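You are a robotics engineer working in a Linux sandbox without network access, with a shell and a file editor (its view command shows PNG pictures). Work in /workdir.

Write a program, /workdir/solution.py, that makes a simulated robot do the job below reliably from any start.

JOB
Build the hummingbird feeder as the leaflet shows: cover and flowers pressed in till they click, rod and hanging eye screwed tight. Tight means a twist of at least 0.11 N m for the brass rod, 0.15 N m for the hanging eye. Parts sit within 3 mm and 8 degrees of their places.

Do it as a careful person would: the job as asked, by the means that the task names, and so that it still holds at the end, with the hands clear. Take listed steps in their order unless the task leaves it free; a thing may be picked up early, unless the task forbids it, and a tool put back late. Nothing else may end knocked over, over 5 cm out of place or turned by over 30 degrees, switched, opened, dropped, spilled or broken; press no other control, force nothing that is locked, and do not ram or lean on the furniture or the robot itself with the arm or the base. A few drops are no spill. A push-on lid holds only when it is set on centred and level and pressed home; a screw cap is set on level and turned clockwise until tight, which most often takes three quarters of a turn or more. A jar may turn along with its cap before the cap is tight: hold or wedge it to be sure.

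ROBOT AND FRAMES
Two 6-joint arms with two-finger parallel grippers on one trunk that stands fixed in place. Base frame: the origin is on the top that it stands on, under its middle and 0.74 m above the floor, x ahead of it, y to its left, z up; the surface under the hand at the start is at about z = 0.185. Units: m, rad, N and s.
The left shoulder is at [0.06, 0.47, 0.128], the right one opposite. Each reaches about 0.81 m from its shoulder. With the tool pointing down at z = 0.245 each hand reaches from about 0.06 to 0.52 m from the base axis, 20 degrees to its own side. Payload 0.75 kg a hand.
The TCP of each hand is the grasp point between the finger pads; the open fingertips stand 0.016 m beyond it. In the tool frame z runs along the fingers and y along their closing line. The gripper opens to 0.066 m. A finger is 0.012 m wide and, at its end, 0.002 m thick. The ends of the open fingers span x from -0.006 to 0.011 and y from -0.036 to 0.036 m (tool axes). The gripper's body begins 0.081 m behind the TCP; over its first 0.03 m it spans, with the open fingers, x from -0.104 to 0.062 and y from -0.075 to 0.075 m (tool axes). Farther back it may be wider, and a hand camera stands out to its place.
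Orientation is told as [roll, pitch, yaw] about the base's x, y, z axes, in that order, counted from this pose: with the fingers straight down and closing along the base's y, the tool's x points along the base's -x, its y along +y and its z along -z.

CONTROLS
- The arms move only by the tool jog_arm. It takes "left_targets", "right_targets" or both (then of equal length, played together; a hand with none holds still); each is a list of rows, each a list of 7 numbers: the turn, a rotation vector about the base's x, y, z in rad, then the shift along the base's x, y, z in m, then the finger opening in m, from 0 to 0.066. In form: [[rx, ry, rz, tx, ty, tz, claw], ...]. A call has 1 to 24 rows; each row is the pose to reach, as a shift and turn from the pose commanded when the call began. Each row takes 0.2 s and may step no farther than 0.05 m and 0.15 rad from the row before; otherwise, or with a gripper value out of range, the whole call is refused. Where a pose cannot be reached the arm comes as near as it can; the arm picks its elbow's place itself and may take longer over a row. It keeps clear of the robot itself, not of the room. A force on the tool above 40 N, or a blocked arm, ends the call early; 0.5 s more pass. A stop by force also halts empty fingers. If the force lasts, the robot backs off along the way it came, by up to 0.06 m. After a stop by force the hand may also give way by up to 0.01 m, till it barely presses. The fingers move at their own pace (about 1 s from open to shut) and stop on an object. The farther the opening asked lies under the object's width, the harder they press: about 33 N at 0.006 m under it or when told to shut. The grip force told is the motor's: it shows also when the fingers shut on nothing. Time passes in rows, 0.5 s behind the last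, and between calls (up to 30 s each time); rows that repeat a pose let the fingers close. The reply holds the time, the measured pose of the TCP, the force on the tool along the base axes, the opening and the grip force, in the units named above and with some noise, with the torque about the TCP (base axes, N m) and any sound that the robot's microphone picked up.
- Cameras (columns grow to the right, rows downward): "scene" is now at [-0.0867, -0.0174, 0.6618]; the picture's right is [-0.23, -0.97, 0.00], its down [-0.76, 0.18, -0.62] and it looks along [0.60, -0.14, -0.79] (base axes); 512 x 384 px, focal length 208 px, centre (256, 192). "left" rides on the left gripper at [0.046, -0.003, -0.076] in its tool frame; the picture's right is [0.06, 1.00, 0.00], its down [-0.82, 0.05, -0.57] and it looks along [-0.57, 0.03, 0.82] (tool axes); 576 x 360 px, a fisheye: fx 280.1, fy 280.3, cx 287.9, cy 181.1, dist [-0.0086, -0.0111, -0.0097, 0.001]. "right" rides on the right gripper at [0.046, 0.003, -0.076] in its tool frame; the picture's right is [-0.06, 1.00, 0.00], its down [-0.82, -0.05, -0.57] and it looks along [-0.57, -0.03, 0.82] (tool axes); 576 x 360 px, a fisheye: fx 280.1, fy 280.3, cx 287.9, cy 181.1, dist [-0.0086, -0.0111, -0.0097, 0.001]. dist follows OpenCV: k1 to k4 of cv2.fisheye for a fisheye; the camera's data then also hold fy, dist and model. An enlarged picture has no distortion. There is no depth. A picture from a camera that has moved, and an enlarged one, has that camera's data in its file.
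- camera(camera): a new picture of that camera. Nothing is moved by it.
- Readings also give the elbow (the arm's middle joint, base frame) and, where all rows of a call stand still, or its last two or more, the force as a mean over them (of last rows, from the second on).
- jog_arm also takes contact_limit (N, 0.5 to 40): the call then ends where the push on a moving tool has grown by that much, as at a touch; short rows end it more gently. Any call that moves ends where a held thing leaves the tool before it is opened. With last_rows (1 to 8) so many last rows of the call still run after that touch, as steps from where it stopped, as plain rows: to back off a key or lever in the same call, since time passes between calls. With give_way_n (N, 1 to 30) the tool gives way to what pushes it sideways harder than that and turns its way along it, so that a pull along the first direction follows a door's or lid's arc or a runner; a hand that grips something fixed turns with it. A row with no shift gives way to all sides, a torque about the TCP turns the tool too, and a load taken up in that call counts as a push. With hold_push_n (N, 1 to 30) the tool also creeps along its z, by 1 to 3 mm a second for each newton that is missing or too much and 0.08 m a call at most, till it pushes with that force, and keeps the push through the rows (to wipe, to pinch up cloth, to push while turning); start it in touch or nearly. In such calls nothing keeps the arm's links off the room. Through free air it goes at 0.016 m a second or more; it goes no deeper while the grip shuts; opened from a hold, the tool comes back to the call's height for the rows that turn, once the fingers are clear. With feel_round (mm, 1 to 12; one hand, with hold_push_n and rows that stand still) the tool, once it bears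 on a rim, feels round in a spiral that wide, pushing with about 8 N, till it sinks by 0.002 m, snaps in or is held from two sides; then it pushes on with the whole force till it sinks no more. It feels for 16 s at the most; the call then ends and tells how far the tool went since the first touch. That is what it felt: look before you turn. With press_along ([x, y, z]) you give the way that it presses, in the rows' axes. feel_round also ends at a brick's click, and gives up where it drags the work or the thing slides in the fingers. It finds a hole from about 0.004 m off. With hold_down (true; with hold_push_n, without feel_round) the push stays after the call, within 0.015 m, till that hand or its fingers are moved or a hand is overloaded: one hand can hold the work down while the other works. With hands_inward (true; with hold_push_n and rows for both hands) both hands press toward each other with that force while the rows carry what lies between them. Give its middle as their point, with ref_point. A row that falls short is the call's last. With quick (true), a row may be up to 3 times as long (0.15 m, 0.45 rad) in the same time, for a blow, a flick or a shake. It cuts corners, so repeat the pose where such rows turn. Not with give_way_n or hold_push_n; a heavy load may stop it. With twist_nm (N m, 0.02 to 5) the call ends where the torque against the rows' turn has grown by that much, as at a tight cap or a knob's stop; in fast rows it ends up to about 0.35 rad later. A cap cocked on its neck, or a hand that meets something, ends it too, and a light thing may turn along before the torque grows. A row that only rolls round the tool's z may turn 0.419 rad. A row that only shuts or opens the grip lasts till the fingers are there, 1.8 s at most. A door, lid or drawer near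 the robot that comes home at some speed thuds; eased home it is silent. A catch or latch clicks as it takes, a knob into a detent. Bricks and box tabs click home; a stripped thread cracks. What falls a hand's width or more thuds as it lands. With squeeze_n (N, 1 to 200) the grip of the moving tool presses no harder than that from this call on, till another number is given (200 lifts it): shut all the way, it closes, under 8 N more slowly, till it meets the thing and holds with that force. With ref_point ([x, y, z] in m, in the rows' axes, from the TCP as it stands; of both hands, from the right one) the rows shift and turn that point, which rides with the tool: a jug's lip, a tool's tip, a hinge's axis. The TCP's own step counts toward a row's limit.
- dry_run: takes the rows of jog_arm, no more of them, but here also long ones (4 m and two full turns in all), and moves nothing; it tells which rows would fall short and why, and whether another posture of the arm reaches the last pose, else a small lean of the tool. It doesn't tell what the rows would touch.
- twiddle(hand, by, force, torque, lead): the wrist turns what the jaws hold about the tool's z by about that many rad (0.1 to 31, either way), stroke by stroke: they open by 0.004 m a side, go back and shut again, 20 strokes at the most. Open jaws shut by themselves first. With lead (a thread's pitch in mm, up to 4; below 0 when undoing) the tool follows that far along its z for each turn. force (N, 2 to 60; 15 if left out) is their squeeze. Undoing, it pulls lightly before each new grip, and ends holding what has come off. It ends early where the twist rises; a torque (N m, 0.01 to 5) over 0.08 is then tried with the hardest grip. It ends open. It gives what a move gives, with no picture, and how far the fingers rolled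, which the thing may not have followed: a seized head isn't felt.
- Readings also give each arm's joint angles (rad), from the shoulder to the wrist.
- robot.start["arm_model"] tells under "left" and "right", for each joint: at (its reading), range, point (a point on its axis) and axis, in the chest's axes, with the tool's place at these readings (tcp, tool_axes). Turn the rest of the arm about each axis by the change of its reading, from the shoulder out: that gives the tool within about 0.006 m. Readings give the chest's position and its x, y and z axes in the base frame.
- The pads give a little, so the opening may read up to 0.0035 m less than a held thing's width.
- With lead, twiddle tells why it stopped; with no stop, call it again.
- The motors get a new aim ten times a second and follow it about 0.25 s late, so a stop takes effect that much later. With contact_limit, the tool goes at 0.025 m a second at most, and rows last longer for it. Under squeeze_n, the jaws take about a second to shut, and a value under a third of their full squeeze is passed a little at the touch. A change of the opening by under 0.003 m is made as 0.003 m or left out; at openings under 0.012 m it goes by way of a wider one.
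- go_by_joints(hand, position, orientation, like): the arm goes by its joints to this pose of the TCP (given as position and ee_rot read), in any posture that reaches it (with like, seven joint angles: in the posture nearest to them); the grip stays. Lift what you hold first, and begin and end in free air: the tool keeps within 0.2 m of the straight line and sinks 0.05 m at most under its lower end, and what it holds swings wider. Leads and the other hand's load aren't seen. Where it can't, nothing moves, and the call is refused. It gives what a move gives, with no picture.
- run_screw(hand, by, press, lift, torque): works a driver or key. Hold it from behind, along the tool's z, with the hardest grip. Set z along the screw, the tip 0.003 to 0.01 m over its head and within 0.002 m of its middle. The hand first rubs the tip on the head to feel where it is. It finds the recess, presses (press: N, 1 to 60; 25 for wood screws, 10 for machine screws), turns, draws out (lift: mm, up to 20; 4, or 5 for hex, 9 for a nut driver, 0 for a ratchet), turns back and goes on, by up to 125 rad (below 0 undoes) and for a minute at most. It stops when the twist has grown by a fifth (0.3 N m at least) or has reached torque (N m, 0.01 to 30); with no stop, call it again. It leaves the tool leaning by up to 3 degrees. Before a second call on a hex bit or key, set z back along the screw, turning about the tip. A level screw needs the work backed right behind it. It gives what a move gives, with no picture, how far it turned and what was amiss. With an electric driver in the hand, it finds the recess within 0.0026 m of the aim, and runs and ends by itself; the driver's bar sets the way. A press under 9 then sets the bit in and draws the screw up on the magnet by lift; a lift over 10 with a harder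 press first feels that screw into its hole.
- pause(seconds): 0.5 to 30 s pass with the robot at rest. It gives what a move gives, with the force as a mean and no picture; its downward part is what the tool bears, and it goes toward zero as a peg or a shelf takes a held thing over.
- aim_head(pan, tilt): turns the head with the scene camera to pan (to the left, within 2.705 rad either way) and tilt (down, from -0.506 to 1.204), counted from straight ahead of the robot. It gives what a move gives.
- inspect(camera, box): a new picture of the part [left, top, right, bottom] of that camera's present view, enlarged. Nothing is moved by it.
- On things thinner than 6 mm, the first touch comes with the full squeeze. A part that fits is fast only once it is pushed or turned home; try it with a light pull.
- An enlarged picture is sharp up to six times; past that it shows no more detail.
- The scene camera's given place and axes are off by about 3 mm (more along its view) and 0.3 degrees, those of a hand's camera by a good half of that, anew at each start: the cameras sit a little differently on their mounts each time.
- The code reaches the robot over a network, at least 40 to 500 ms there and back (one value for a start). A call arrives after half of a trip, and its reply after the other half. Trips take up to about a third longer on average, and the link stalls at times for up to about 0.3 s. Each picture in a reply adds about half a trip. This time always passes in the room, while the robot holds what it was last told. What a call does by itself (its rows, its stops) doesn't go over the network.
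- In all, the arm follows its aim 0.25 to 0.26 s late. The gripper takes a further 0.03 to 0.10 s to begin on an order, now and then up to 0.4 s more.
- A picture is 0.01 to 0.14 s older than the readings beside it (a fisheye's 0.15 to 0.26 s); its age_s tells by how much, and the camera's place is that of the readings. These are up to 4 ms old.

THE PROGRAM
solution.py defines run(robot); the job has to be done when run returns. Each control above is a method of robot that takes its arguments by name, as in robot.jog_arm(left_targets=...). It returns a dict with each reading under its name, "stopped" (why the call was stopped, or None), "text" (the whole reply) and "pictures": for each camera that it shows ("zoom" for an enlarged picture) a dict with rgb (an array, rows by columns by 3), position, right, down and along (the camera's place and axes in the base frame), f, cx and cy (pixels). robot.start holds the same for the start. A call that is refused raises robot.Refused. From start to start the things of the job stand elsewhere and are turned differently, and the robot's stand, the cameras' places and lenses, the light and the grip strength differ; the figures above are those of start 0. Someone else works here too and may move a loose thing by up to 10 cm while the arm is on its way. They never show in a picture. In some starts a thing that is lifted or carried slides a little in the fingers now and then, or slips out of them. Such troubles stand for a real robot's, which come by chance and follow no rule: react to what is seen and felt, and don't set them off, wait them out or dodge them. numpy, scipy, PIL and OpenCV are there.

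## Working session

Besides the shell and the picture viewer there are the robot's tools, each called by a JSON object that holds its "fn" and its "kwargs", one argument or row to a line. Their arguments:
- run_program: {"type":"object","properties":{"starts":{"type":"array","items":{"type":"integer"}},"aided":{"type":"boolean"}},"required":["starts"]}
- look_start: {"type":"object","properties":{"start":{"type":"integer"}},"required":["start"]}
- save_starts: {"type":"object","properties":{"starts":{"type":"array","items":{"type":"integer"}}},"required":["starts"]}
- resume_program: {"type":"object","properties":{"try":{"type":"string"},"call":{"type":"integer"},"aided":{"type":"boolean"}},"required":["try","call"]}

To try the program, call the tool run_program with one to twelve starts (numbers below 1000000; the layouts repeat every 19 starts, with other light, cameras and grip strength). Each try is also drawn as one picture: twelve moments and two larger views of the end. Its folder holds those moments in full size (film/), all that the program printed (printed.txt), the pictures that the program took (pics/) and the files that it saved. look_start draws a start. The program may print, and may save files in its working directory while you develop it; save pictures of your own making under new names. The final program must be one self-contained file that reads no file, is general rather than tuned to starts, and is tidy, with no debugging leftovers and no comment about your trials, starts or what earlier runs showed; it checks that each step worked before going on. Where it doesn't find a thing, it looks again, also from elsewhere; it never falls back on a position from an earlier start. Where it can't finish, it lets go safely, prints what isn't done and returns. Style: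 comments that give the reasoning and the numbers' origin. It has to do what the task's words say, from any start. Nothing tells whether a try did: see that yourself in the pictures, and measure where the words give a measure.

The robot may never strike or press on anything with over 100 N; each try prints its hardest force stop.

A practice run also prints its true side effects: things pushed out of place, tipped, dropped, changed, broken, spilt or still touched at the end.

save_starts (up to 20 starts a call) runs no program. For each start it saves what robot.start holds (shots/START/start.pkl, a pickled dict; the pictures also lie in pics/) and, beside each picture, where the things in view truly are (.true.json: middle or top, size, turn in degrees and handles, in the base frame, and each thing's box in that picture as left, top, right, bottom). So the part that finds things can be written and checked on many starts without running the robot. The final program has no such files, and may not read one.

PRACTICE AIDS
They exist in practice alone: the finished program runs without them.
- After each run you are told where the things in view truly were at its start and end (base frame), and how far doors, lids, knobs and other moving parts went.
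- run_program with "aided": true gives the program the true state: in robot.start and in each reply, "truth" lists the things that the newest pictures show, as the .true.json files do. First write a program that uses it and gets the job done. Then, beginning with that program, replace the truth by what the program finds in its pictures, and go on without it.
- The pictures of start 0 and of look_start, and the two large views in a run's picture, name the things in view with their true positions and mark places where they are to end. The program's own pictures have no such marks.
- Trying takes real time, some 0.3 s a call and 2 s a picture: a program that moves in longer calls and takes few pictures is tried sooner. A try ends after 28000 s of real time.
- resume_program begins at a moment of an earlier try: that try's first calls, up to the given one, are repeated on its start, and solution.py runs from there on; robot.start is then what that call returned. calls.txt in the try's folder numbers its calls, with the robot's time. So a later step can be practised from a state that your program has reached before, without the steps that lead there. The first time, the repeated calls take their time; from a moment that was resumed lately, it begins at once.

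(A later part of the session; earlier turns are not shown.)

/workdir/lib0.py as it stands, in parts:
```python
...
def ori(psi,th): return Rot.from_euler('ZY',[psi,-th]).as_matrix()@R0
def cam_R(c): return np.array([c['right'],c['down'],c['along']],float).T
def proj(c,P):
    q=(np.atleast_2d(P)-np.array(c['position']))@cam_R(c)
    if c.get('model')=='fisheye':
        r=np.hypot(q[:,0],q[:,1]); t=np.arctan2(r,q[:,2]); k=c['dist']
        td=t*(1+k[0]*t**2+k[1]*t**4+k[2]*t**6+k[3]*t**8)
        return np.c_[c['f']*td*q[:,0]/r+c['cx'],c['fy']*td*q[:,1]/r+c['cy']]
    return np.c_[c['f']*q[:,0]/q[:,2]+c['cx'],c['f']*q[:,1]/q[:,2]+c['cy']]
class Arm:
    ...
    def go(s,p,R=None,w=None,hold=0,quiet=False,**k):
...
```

View /workdir/tmp/a.png

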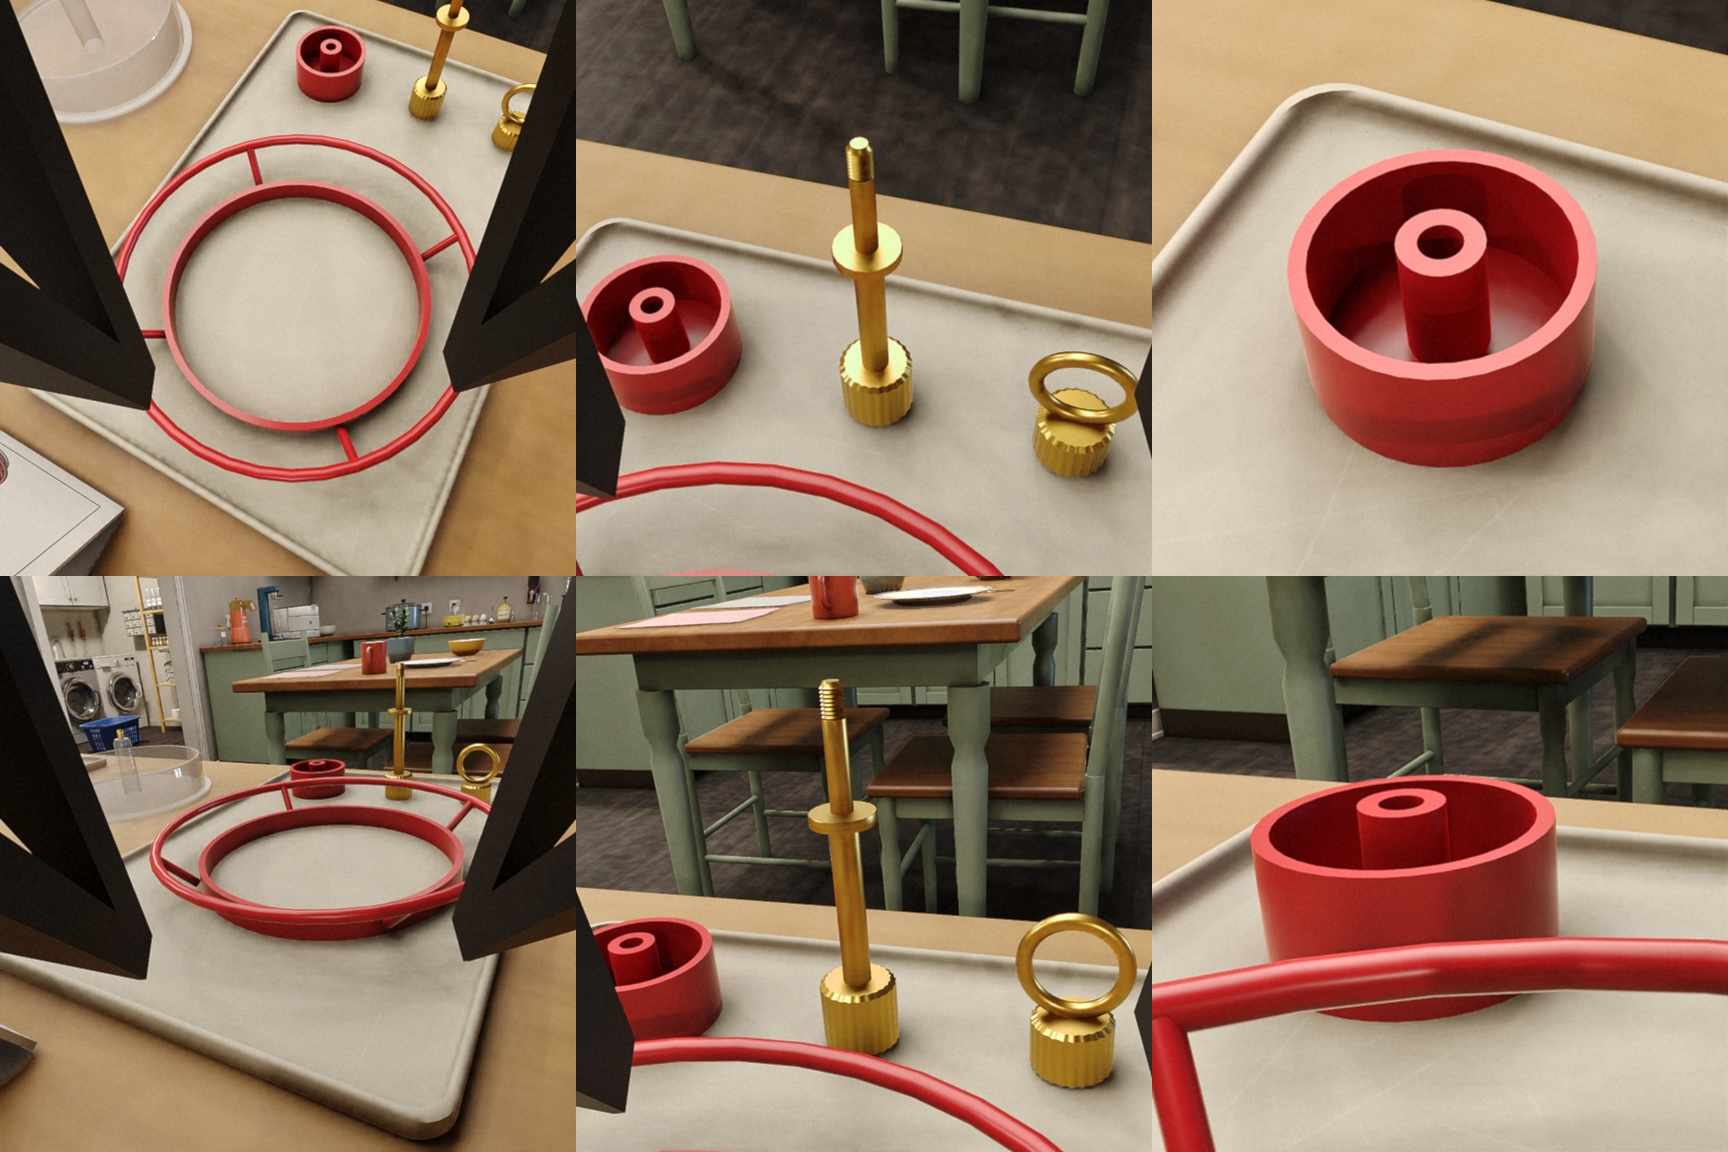

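View /workdir/tmp/b.png

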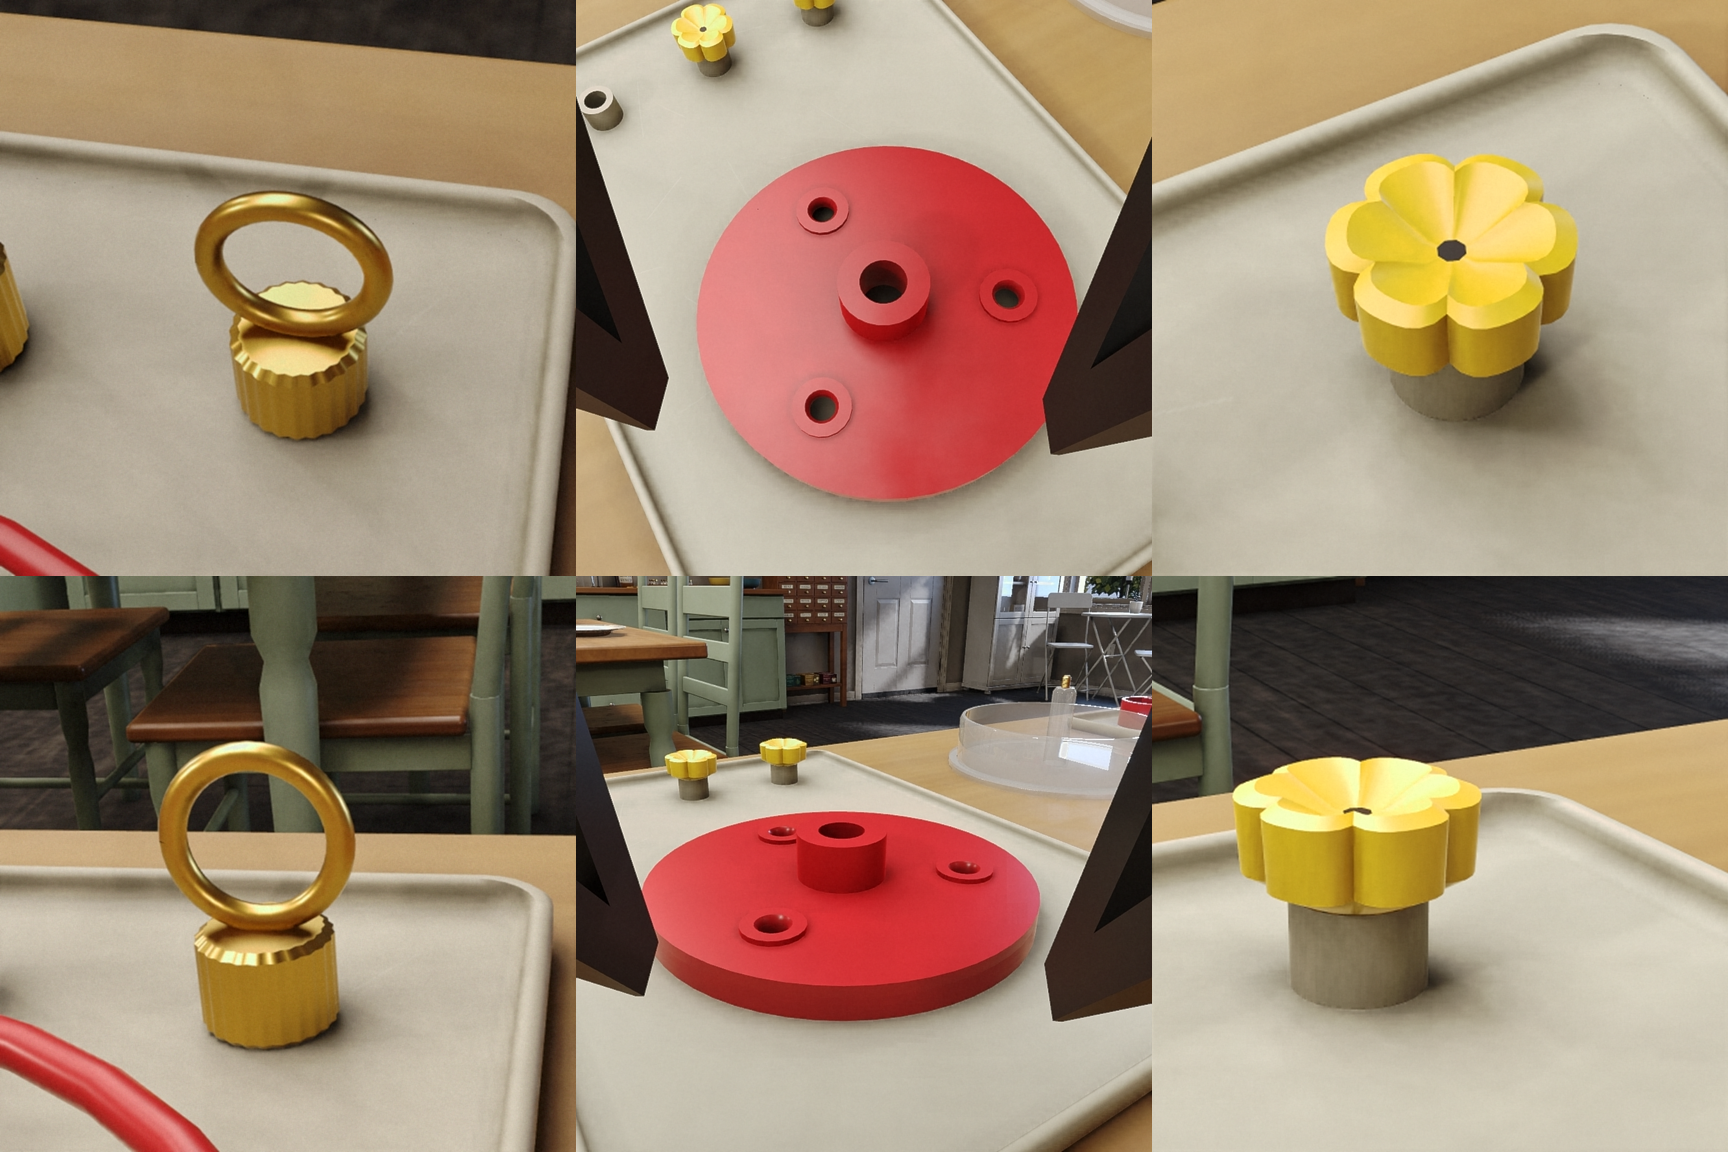

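View /workdir/tmp/c.png

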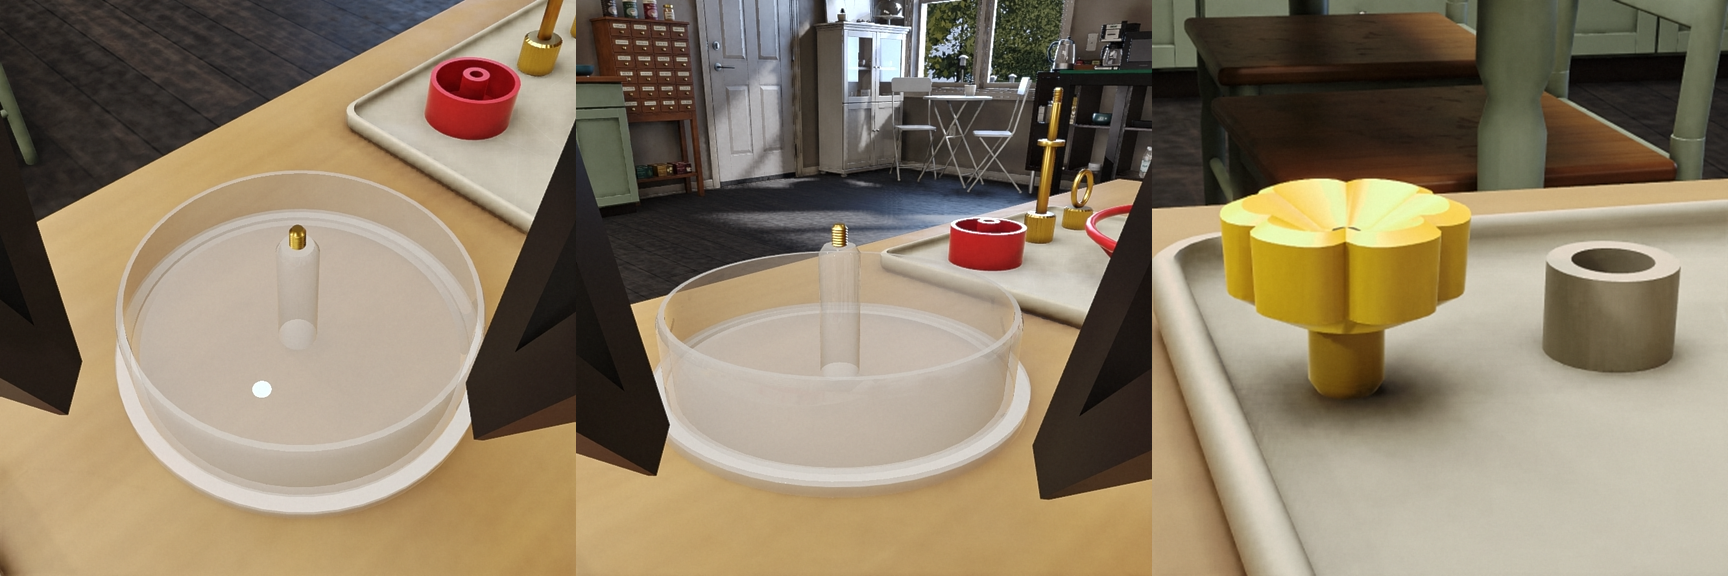

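```bash
cd /workdir; cat > fit0.py <<'EOF'
import numpy as np, cv2, pickle
from scipy.spatial.transform import Rotation as Rot
from lib0 import *
def rv(v): return Rot.from_rotvec(v).as_matrix()
def circle(r,z,n=60,c=(0,0)):
    a=np.arange(n)*2*np.pi/n+0.01
    return np.c_[c[0]+r*np.cos(a),c[1]+r*np.sin(a),np.full(n,z)],np.c_[-np.sin(a),np.cos(a),0*a]
def limb(r,z0,z1,E,n=8,c=(0,0),r1=None):
    e=E[:2]-c;b=np.arctan2(e[1],e[0]);h=np.arccos(min(r/np.hypot(*e),1))
    t=(np.arange(n)+.5)/n; z=z0+(z1-z0)*t; rr=r+((r1 or r)-r)*t
    P=np.vstack([np.c_[c[0]+rr*np.cos(b+s*h),c[1]+rr*np.sin(b+s*h),z] for s in(1,-1)])
    return P,np.tile([0,0,1.],(2*n,1))
def wire(C,T,a,E):
    N=np.cross(T,C-E);N/=np.linalg.norm(N,axis=1)[:,None]
    return np.vstack([C+a*N,C-a*N]),np.vstack([T,T])
def hidden(P,E,solids,m=0.3):
    D=E-P;L=np.linalg.norm(D,axis=1);D=D/L[:,None];out=np.zeros(len(P),bool)
    for s in solids:
        ri,ro,z0,z1=s[:4];c=s[4] if len(s)>4 else (0,0)
        p=P[:,:2]-c;d=D[:,:2];a=(d*d).sum(1)+1e-12;b=(p*d).sum(1)/a;q=(p*p).sum(1)/a
        dz=np.where(abs(D[:,2])<1e-9,1e-9,D[:,2]);ta=(z0+m-P[:,2])/dz;tb=(z1-m-P[:,2])/dz
        ho=b*b-q+(ro-m)**2/a;so=np.sqrt(np.maximum(ho,0))
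        lo=np.maximum(np.maximum(np.minimum(ta,tb),-b-so),0);hi=np.minimum(np.minimum(np.maximum(ta,tb),-b+so),L)
        hit=(ho>0)&(hi>lo)
        if ri>0:
            hi2=b*b-q+(ri+m)**2/a;si=np.sqrt(np.maximum(hi2,0))
            hit&=~((hi2>0)&(lo>-b-si)&(hi<-b+si))
        out|=hit
    return out
def m_cover(d,E):
    e=[circle(d['R'],0,90),circle(d['R'],d['h'],90),circle(d['rb'],d['hb'],30),circle(d['rh'],d['hb'],20),circle(d['rb'],d['h'],30),limb(d['rb'],d['h'],d['hb'],E,5),limb(d['R'],0,d['h'],E,3)]
    s=[(0,d['R'],0,d['h']),(d['rh'],d['rb'],d['h']-1,d['hb'])]
    for k in range(3):
        c=d['rp']*np.array([np.cos(k*2.0944+1.5708),np.sin(k*2.0944+1.5708)])
        e+=[circle(d['rr'],d['hr'],16,c),circle(d['ri'],d['hr'],14,c)]
    return e,s
def m_ring(d,E):
    C,T=circle(d['R'],d['zw'],80)
    return [wire(C,T,d['a'],E),circle(d['ri'],d['h'],80),circle(d['ro'],d['h'],80),circle(d['ri'],0,80),circle(d['ro'],0,80)],[(d['ri'],d['ro'],0,d['h']),(d['R']-2,d['R']+2,d['zw']-2,d['zw']+2)]
def m_basin(d,E):
    return [circle(d['ro'],d['h'],80),circle(d['ri'],d['h'],80),circle(d['R'],d['f0'],80),circle(d['R'],d['f1'],80),limb(d['rp'],5,d['hp']-2,E),limb(d['rs'],d['hp'],d['hs']-1,E,4),circle(d['rs']-.7,d['hs'],10),circle(d['rs'],d['hp'],10),limb(d['ro'],10,d['h']-2,E)],[(0,d['R'],d['f0'],d['f1']),(0,d['rs'],d['hp'],d['hs']-.7)]
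def m_moat(d,E):
    return [circle(d['R'],0,50),circle(d['R'],d['h'],50),circle(d['ri'],d['h'],50),circle(d['rt'],d['ht'],24),circle(d['rh'],d['ht'],16),limb(d['R'],0,d['h'],E),limb(d['rt'],5,d['ht'],E)],[(d['ri'],d['R'],0,d['h']),(0,d['R'],0,3),(d['rh'],d['rt'],0,d['ht'])]
def m_rod(d,E):
    return [circle(d['R']-.3,0,30),limb(d['R']-.2,0,d['hn']-1,E),circle(d['rn'],d['hn'],30),limb(d['r1'],d['hn'],d['c0'],E,16),circle(d['rc'],d['c0'],30),circle(d['rc'],d['c1'],30),limb(d['r2'],d['c1'],d['t0'],E,12),circle(d['r2'],d['t0'],12),circle(d['rt'],d['H'],12),circle(d['r1'],d['hn'],12),circle(d['r2'],d['c1'],12)],[(0,d['R']-.3,0,d['hn']-1),(0,d['r1'],0,d['c0']),(0,d['rc'],d['c0'],d['c1']),(0,d['r2'],0,d['H']-1)]
def m_eye(d,E):
    a=np.arange(40)*2*np.pi/40
    C=np.c_[d['Rr']*np.cos(a),0*a,d['zr']+d['Rr']*np.sin(a)];T=np.c_[-np.sin(a),0*a,np.cos(a)]
    return [circle(d['R']-.3,0,30),limb(d['R']-.2,0,d['hn']-1,E),circle(d['rn'],d['hn'],30),wire(C,T,d['a'],E)],[(0,d['R']-.3,0,d['hn']-1)]
def m_flower(d,E):
    e=[circle(d['rh'],d['zh'],10)];s=[(0,9,d['z0'],d['zh']-1)]
    for k in range(6):
        c=d['rc']*np.array([np.cos(k*np.pi/3+d['ph']),np.sin(k*np.pi/3+d['ph'])])
        for z in(d['z0'],d['z1']):
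            P,T=circle(d['rp'],z,24,c);P2=P-[*c,0];a=np.arange(9)*.27-1.08+k*np.pi/3+d['ph']
            e.append((np.c_[c[0]+d['rp']*np.cos(a),c[1]+d['rp']*np.sin(a),0*a+z],np.c_[-np.sin(a),np.cos(a),0*a]))
        e.append(limb(d['rp'],d['z0'],d['z1'],E,4,c))
        s.append((0,d['rp']+.25,d['z0'],d['z1']+.3,c))
    e+=[limb(d['rs'],1.5,d['zs'],E,6),circle(d['rs']-1,0,12)]
    s.append((0,d['rs'],1,d['z0']+1))
    return e,s
def model_px(model,d,c,pos,yaw,corr):
    """pos mm base frame; corr: camera correction (rotvec about the camera, shift mm)"""
    cc=dict(c);Rc=rv(corr[:3])@cam_R(c);cc['right'],cc['down'],cc['along']=Rc.T;cc['position']=np.array(c['position'])*1000+corr[3:6]
    Ry=rv([0,0,yaw]);E=Ry.T@(cc['position']-pos)
    e,s=model(d,E);P=np.vstack([x[0] for x in e]);T=np.vstack([x[1] for x in e])
    U=proj(cc,P@Ry.T+pos);V=proj(cc,(P+T*.05)@Ry.T+pos)-U;V/=np.linalg.norm(V,axis=1)[:,None]+1e-12
    return U,np.c_[-V[:,1],V[:,0]],P,E,s
def prep(c):
    return cv2.GaussianBlur(c['rgb'].astype(np.float32),(0,0),0.8)
def search(im,U,N,L):
    s=np.arange(-L,L+.01,.5);g=0
    for o in(-1.5,0,1.5):
        X=U[:,None]+N[:,None]*s[None,:,None]+np.c_[-N[:,1],N[:,0]][:,None]*o-0.5
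        g=g+cv2.remap(im,X[...,0].astype('f'),X[...,1].astype('f'),cv2.INTER_LINEAR,borderMode=cv2.BORDER_REPLICATE)/3
    G=np.linalg.norm(g[:,2:]-g[:,:-2],axis=2);s=s[1:-1]
    pk=(G[:,1:-1]>=G[:,2:])&(G[:,1:-1]>G[:,:-2])&(G[:,1:-1]>2.5)
    sc=np.where(pk,np.minimum(G[:,1:-1],15)**.5*np.exp(-2*(s[1:-1]/L)**2),0);i=sc.argmax(1)+1;r=np.arange(len(U))
    a,b,c=G[r,i-1],G[r,i],G[r,i+1]
    return s[i]+.25*(a-c)/np.minimum(a-2*b+c,-1e-6),sc.max(1)>0
def coarse(c,U,N,rad):
    k=3;im=cv2.GaussianBlur(cv2.resize(c['rgb'],None,fx=1/k,fy=1/k,interpolation=cv2.INTER_AREA).astype('f'),(0,0),.8)
    gx=cv2.Sobel(im,-1,1,0)/8;gy=cv2.Sobel(im,-1,0,1)/8;r=int(rad/k)
    gx,gy=[np.pad(g,((2*r,2*r),(2*r,2*r),(0,0))) for g in(gx,gy)];S=np.zeros((2*r+1,2*r+1))
    for u,n in zip((U/k).astype(int)+2*r,N):
        if min(u)<r or u[0]+r>=gx.shape[1] or u[1]+r>=gx.shape[0]: continue
        sl=np.s_[u[1]-r:u[1]+r+1,u[0]-r:u[0]+r+1]
        a=np.linalg.norm(gx[sl]*n[0]+gy[sl]*n[1],axis=2);b=np.linalg.norm(-gx[sl]*n[1]+gy[sl]*n[0],axis=2)
        S+=np.maximum(a-b,0)/(a+b+5)
    y,x=np.unravel_index(S.argmax(),S.shape);return np.array([x-r,y-r])*k
def bundle(views,dims,free,sched=(14,10,7,5,4,3,3,2,2),verbose=True):
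    """views: dict(c=picture, objs=[(model,name,pos,yaw)], corr)"""
    for v in views: v['im']=prep(v['c'])
    def unpack(x):
        D={k:dict(v) for k,v in dims.items()}
        for (n,k),val in zip(free,x): D[n][k]=val
        return D
    x=np.r_[[dims[n][k] for n,k in free],np.concatenate([v['corr'] for v in views])];x0=x.copy();nf=len(free)
    step=np.r_[np.full(nf,.01),np.tile([1e-4]*3+[.01]*3,len(views))];sig=np.r_[np.full(nf,1.),np.tile([.05]*3+[8]*3,len(views))]
    def pts(x,i):
        D=unpack(x);v=views[i];return [model_px(m,D[n],v['c'],p,y,x[nf+6*i:nf+6*i+6]) for m,n,p,y in v['objs']]
    for L in sched:
        H=np.diag(1/sig**2);g=(x0-x)/sig**2
        for i,v in enumerate(views):
            o=pts(x,i);U=np.vstack([a[0] for a in o]);N=np.vstack([a[1] for a in o]);vis=~np.concatenate([hidden(a[2],a[3],a[4]) for a in o])
            h,w=v['im'].shape[:2];vis&=(U[:,0]>3)&(U[:,1]>3)&(U[:,0]<w-3)&(U[:,1]<h-3)
            r,ok=search(v['im'],U,N,L+1);ok&=vis;W=ok/(1+(r/(L*.3))**2)**2/(L*.3)**2
            idx=list(range(nf))+list(range(nf+6*i,nf+6*i+6));J=np.zeros((len(U),len(x)))
            for j in idx:
                y=x.copy();y[j]+=step[j];J[:,j]=((np.vstack([a[0] for a in pts(y,i)])-U)*N).sum(1)/step[j]
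            H+=J.T@(J*W[:,None]);g+=J.T@(W*r);v.update(U=U,vis=vis,good=ok&(abs(r)<1))
        x=x+np.linalg.solve(H,g)
    for i,v in enumerate(views): v['corr']=x[nf+6*i:nf+6*i+6]
    return unpack(x)
def draw(v):
    im=v['c']['rgb'][...,::-1].copy()
    for u,a,b in zip(v['U'],v['vis'],v['good']):
        if a: cv2.circle(im,tuple(((u-.5)*16).astype(int)),20,(0,255,0) if b else (255,0,0),-1,cv2.LINE_AA,4)
    return im[::-1,::-1]
EOF
cat > d1.py <<'EOF'
from fit0 import *
LOG=pickle.load(open('runs/005_start6/log.pkl','rb'))
Z=[o['pictures']['zoom'] for o in LOG if 'zoom' in o['pictures']]
dims=dict(cover=dict(R=74,h=12,rb=16,hb=30,rh=8,rp=46,rr=10,hr=14,ri=6),
 ring=dict(R=97,zw=27,a=3,ri=70,ro=73,h=12),
 basin=dict(ro=69,ri=67,h=40,R=76,f0=5,f1=8,rp=7,hp=57,rs=3,hs=65),
 moat=dict(R=24,h=26,ri=21.5,rt=7,ht=26,rh=3.5),
 rod=dict(R=11,hn=18,rn=9.5,r1=4,c0=67,c1=70,rc=9,r2=3,t0=94,H=103,rt=2.3),
 eye=dict(R=11,hn=18,rn=9.5,Rr=14,zr=30.5,a=2.5),
 flower=dict(rh=1.6,zh=19,z0=13,z1=22,rc=9,rp=5.6,ph=0,rs=4.5,zs=10))
r=np.radians
O=dict(ring=(m_ring,'ring',np.array([415,-245,5.]),r(90)),rod=(m_rod,'rod',np.array([583,-258,5.]),0),moat=(m_moat,'moat',np.array([580,-186,5.]),0),eye=(m_eye,'eye',np.array([582,-318,5.]),r(90)),cover=(m_cover,'cover',np.array([422,240,5.]),r(91)),basin=(m_basin,'basin',np.array([532,-8,0.]),0),f1=(m_flower,'flower',np.array([583,184,7.]),r(91)),f3=(m_flower,'flower',np.array([574,340,5.]),r(48)))
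V=[]
for i,n in enumerate('ring ring rod rod moat moat eye eye cover cover f1 f1 basin basin f3'.split()):
    v=dict(c=Z[i],objs=[O[n]],corr=np.zeros(6));m,k,p,y=O[n]
    for it in range(2):
        U,N,P,E,s=model_px(m,dims[k],v['c'],p,y,v['corr']);vis=~hidden(P,E,s);sh=coarse(v['c'],U[vis],N[vis],150 if it==0 else 30)
        c=v['c'];u=U.mean(0);a=np.r_[(u-[c['cx'],c['cy']])/c['f'],1];b=np.r_[(u+sh-[c['cx'],c['cy']])/c['f'],1]
        v['corr'][:3]+=cam_R(c)@np.cross(b,a)/np.linalg.norm(a)/np.linalg.norm(b)
    bundle([v],dims,[],sched=(20,20,14,14,10,7,5));V.append(v)
    print(i,n,np.degrees(v['corr'][:3]).round(2),v['corr'][3:].round(1),v['good'].sum(),v['vis'].sum())
pickle.dump((V,dims,O),open('tmp/V.pkl','wb'))
ims=[cv2.resize(draw(v),(384,384),interpolation=cv2.INTER_AREA) for v in V]
cv2.imwrite('tmp/a.png',np.vstack([np.hstack(ims[i*5:i*5+5]) for i in range(3)]))
EOF
time python3 d1.py
```

```text
0 ring [ 1.08 -0.13  0.24] [-1.2 -0.9 -3.4] 172 402
1 ring [0.78 2.4  4.  ] [-3.3 -1.9  2. ] 157 372
2 rod [ 1.31  1.29 -0.45] [ 1.4 -1.9  5.6] 135 188
3 rod [ 1.67  0.7  -1.63] [-0.5 -1.7  2.3] 152 193
4 moat [-0.22  4.03 -0.64] [ 8.5  1.9 13.1] 73 197
5 moat [ 1.21  1.01 -1.94] [-1.8 -2.   6.7] 108 187
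6 eye [0.73 0.17 2.41] [-1.4 -6.5  7. ] 40 136
7 eye [ 1.94 -0.96 -0.14] [-1.8 -6.4 -0.9] 52 136
8 cover [ 3.45 -1.26  0.02] [ 1.7 -5.8  3.7] 116 282
9 cover [ 1.78 -1.02 -2.82] [0.7 0.3 2.2] 149 288
10 f1 [0.36 0.94 1.02] [-1.9  2.2  3.9] 34 97
11 f1 [ 0.45 -0.8  -1.84] [-1.6  0.3 -0.6] 32 104
12 basin [ 2.69 -1.99 -0.16] [-1.5 -3.5  5.4] 156 327
13 basin [-0.51 -1.04 -1.71] [-1.6  0.4  1.1] 124 327
14 f3 [-0.19 -0.   -2.94] [ 0.2 -1.5  0.7] 30 104
real	0m4.141s
user	0m3.428s
sys	0m0.443s
```

View /workdir/tmp/a.png

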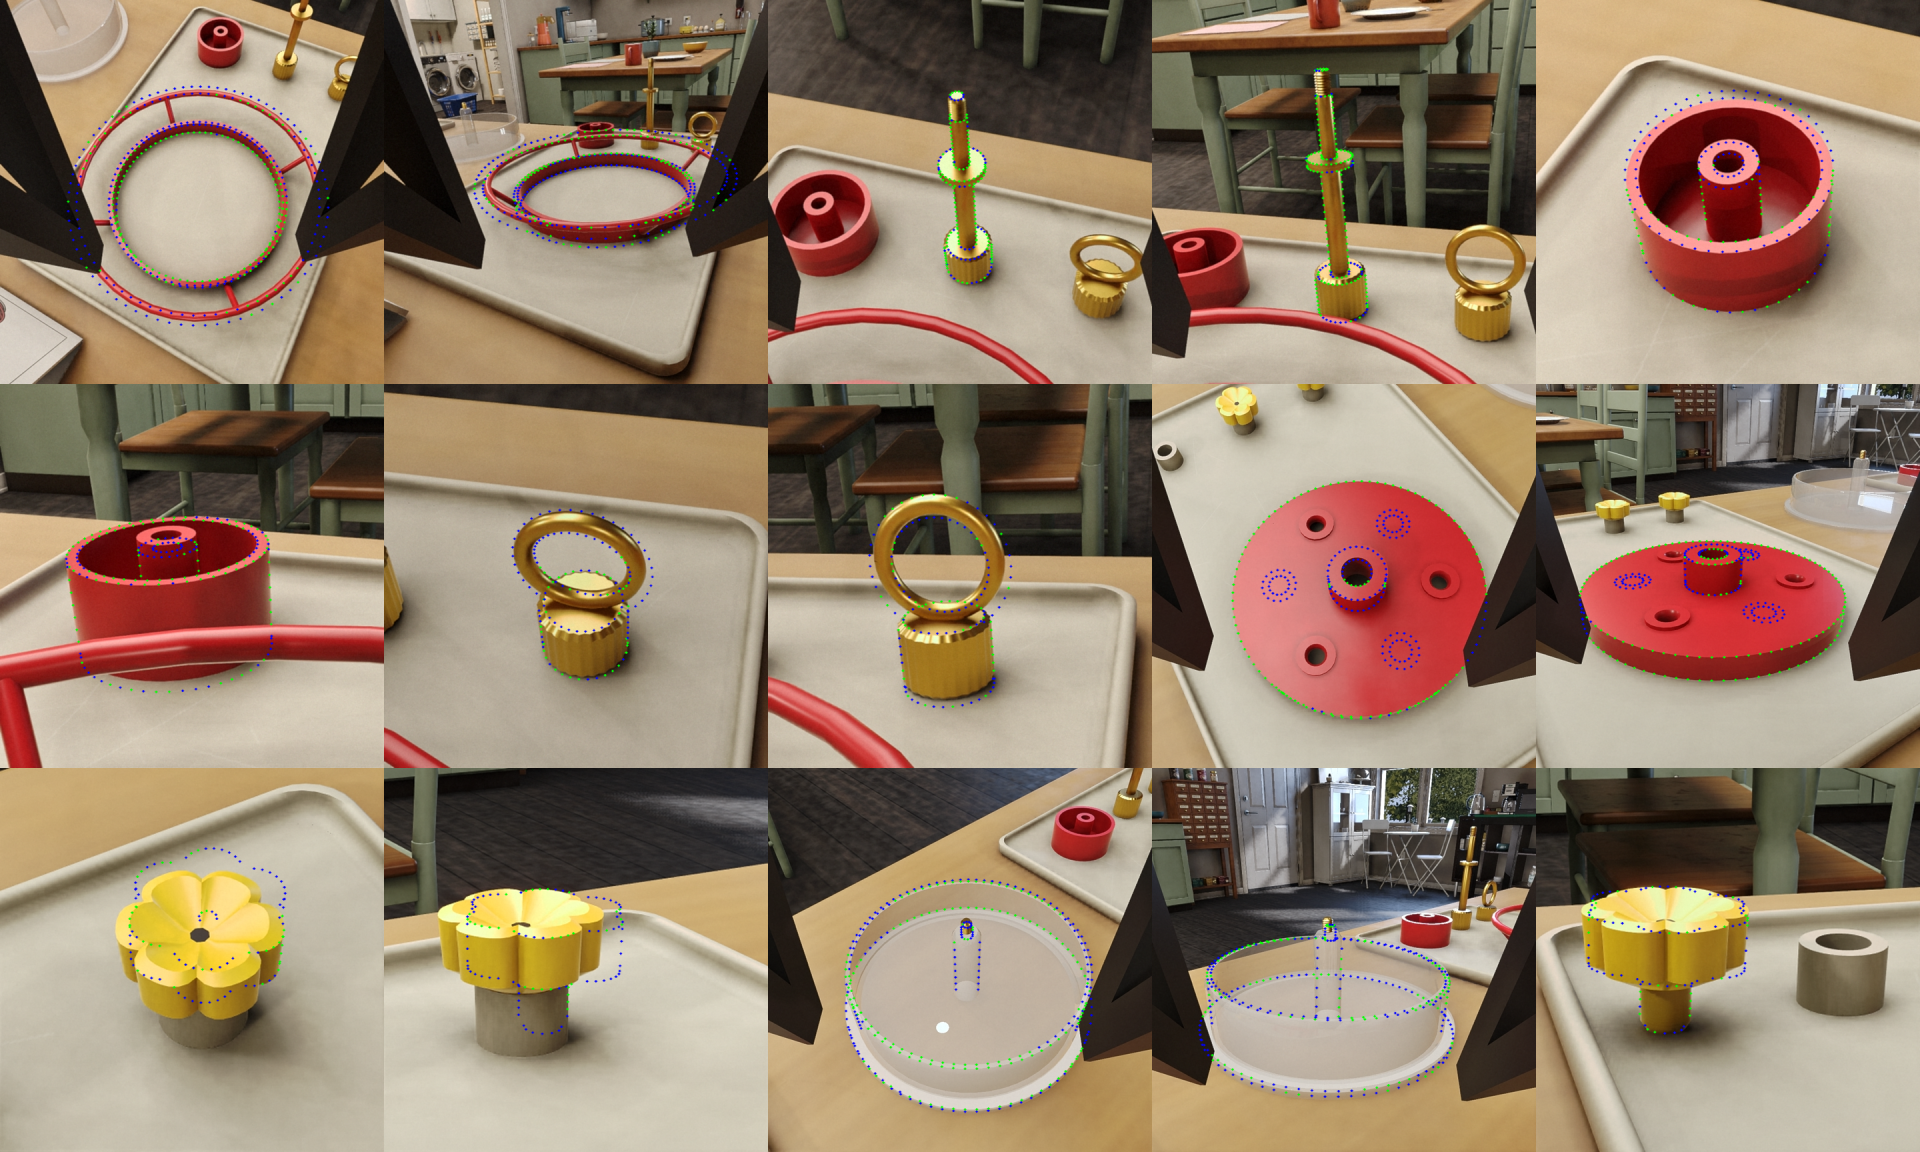

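```bash
cd /workdir; sed -i 's/k\*2.0944+1.5708/k*2.0944-1.5708/g' fit0.py; python3 - <<'EOF'
s=open('d1.py').read()
s=s.replace("R=97,zw=27,a=3,ri=70,ro=73,h=12","R=96,zw=26,a=3,ri=70,ro=74,h=12").replace("moat=dict(R=24,h=26","moat=dict(R=24,h=24").replace("Rr=14,zr=30.5","Rr=13,zr=31.5").replace("ph=0,rs=4.5","ph=.5236,rs=4.5").replace("h=40,R=76,f0=5,f1=8","h=38,R=76,f0=4,f1=7").replace("z0=13,z1=22","z0=12,z1=21.5").replace("eye=dict(R=11,hn=18","eye=dict(R=11,hn=17")
s=s[:s.index('pickle.dump')]
s+='''
G=dict(ring=([0,1],'R zw a ri ro h'),rod=([2,3],'hn rn r1 c0 c1 rc r2 t0 rt R'),moat=([4,5],'h ri rt ht rh'),eye=([6,7],'hn rn Rr zr a'),cover=([8,9],'h rb hb rh rp rr hr ri'),flower=([10,11,14],'rh zh z0 z1 rc rp ph rs'),basin=([12,13],'ro ri h f0 f1 rp hp rs hs'))
for n,(ii,f) in G.items():
    vs=[V[i] for i in ii]
    dims=bundle(vs,dims,[(n,k) for k in f.split()],sched=(14,14,10,10,7,7,5,5,4,3,3,2,2))
    print(n,{k:round(float(x),2) for k,x in dims[n].items()})
    for v in vs: print('   ',np.degrees(v['corr'][:3]).round(2),v['corr'][3:].round(1),v['good'].sum(),v['vis'].sum())
pickle.dump((V,dims,O),open('tmp/V.pkl','wb'))
ims=[cv2.resize(draw(v),(384,384),interpolation=cv2.INTER_AREA) for v in V]
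cv2.imwrite('tmp/a.png',np.vstack([np.hstack(ims[i*5:i*5+5]) for i in range(3)]))
'''
s=s.replace("    print(i,n,np","    #print(i,n,np")
open('d2.py','w').write(s)
EOF
time python3 d2.py
```

```text
ring {'R': 95.16, 'zw': 25.32, 'a': 2.86, 'ri': 70.53, 'ro': 74.29, 'h': 13.23}
    [ 0.94  1.18 -0.18] [ 3.1 -0.3  1.9] 349 404
    [1.29 2.32 3.77] [-4.9 -3.7  2.3] 212 381
rod {'R': 11.18, 'hn': 19.15, 'rn': 9.37, 'r1': 3.96, 'c0': 66.51, 'c1': 69.73, 'rc': 8.82, 'r2': 2.96, 't0': 93.92, 'H': 103.0, 'rt': 2.03}
    [ 1.35  1.28 -0.46] [ 1.7 -1.8  5. ] 183 188
    [ 1.44  1.37 -1.66] [-0.8 -1.9  4.8] 171 193
moat {'R': 24.0, 'h': 23.04, 'ri': 21.1, 'rt': 7.07, 'ht': 26.07, 'rh': 3.57}
    [ 1.29  1.26 -0.56] [ 1.4 -1.9  4.9] 190 197
    [ 1.18  1.16 -1.93] [-0.7 -1.6  3.9] 175 189
eye {'R': 11.0, 'hn': 15.87, 'rn': 9.2, 'Rr': 12.79, 'zr': 30.14, 'a': 2.13}
    [ 1.57  0.65 -1.11] [ 1.7 -0.2  1.4] 131 142
    [ 1.33  1.33 -1.79] [ 2.1 -0.2  3.6] 120 143
cover {'R': 74.0, 'h': 11.97, 'rb': 16.95, 'hb': 30.07, 'rh': 8.63, 'rp': 48.06, 'rr': 10.88, 'hr': 14.03, 'ri': 6.1}
    [ 3.03 -1.83 -0.99] [ 0.4 -2.7  2.1] 256 283
    [ 1.79 -1.04 -2.47] [ 0.1 -1.   2. ] 243 295
flower {'rh': 1.6, 'zh': 19.0, 'z0': 12.78, 'z1': 21.73, 'rc': 7.93, 'rp': 6.52, 'ph': 0.5, 'rs': 4.51, 'zs': 10.0}
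    [ 3.42 -0.03 -2.03] [ 2.2 -2.4  5.2] 46 99
    [ 2.45 -0.07 -3.7 ] [ 0.4 -1.   3.8] 59 111
    [ 1.98  0.5  -4.14] [-0.  -0.1  3.7] 69 115
basin {'ro': 68.64, 'ri': 66.44, 'h': 36.57, 'R': 76.0, 'f0': 5.11, 'f1': 6.54, 'rp': 7.96, 'hp': 58.4, 'rs': 3.09, 'hs': 64.47}
    [ 2.3  -2.25 -0.15] [-2.1 -2.7  1.3] 292 333
    [-0.86 -1.39 -1.92] [ 0.  -1.  -4.6] 156 331
real	0m6.187s
user	0m5.592s
sys	0m0.256s
```

View /workdir/tmp/a.png

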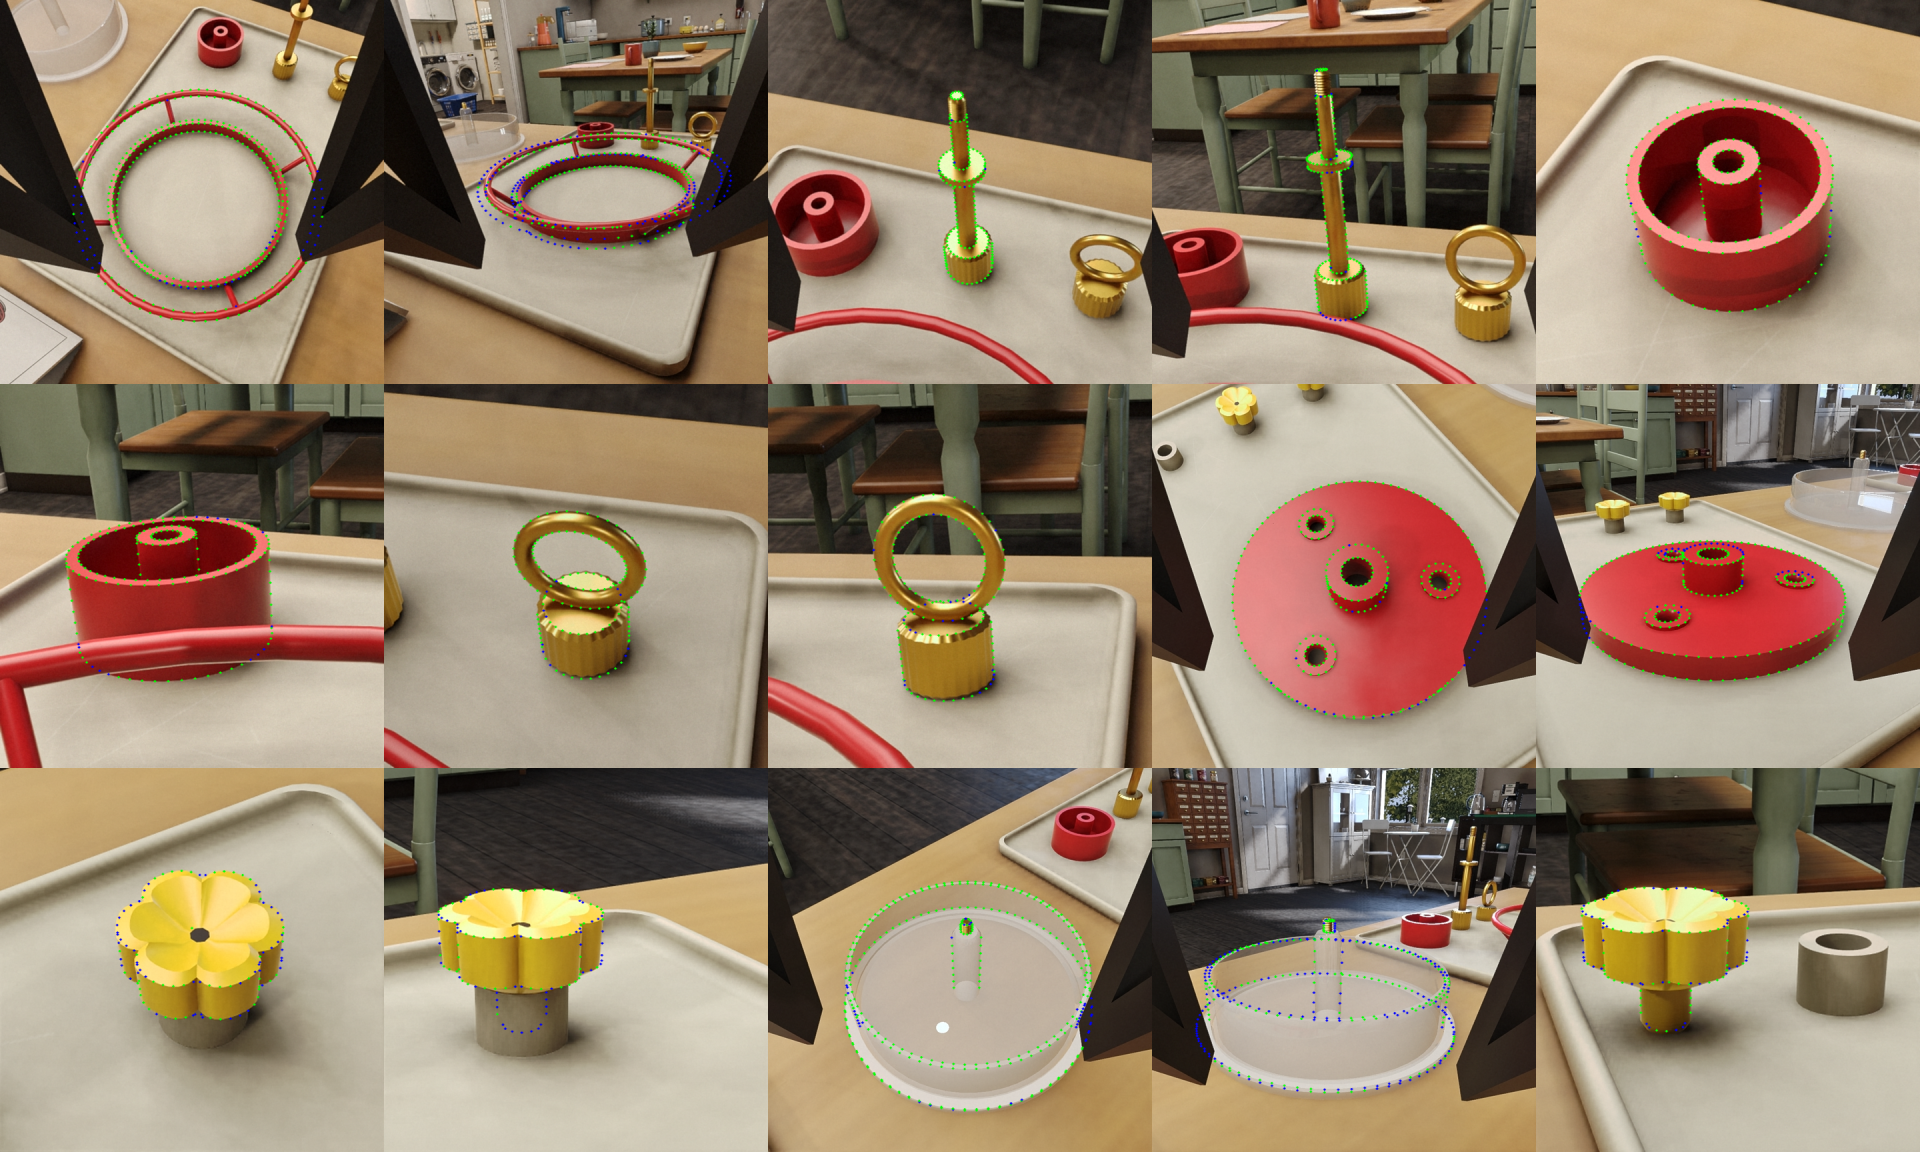

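```bash
cd /workdir
cat lib0.py > solution.py; cat >> solution.py <<'EOF'
def run(robot):
    LOG=[]
    L=Arm(robot,'left');R=Arm(robot,'right')
    for A,P,th in ((R,[0.42,-0.27,0.18],0),(L,[0.50,0.03,0.12],0.5)):
        P=np.array(P);az=np.arctan2(P[1]-(0.47 if A is L else -0.47),P[0]-0.06)
        A.go(P,ori(az,th),hold=2)
        er=np.array([np.cos(az),np.sin(az),0]);et=np.array([-np.sin(az),np.cos(az),0]);ez=np.array([0,0,1.])
        seq=[4]*6+[-4]*8+[2]*10+[-1]*8
        for e in (ez,er,et*0.5):
            for s in seq:
                o=A.go(A.p+e*s/1000,quiet=True); LOG.append((A.h,A.p.copy(),A.R.copy(),o))
        for ax in (er,et,ez):
            for s in [1]*4+[-1]*6+[0.5]*4:
                o=A.go(A.p,Rot.from_rotvec(ax*np.radians(s)).as_matrix()@A.R,quiet=True); LOG.append((A.h,A.p.copy(),A.R.copy(),o))
        o=robot.pause(seconds=2); LOG.append((A.h,A.p.copy(),A.R.copy(),o))
    pickle.dump(LOG,open('log.pkl','wb'))
EOF
```

```text
(no output)
```

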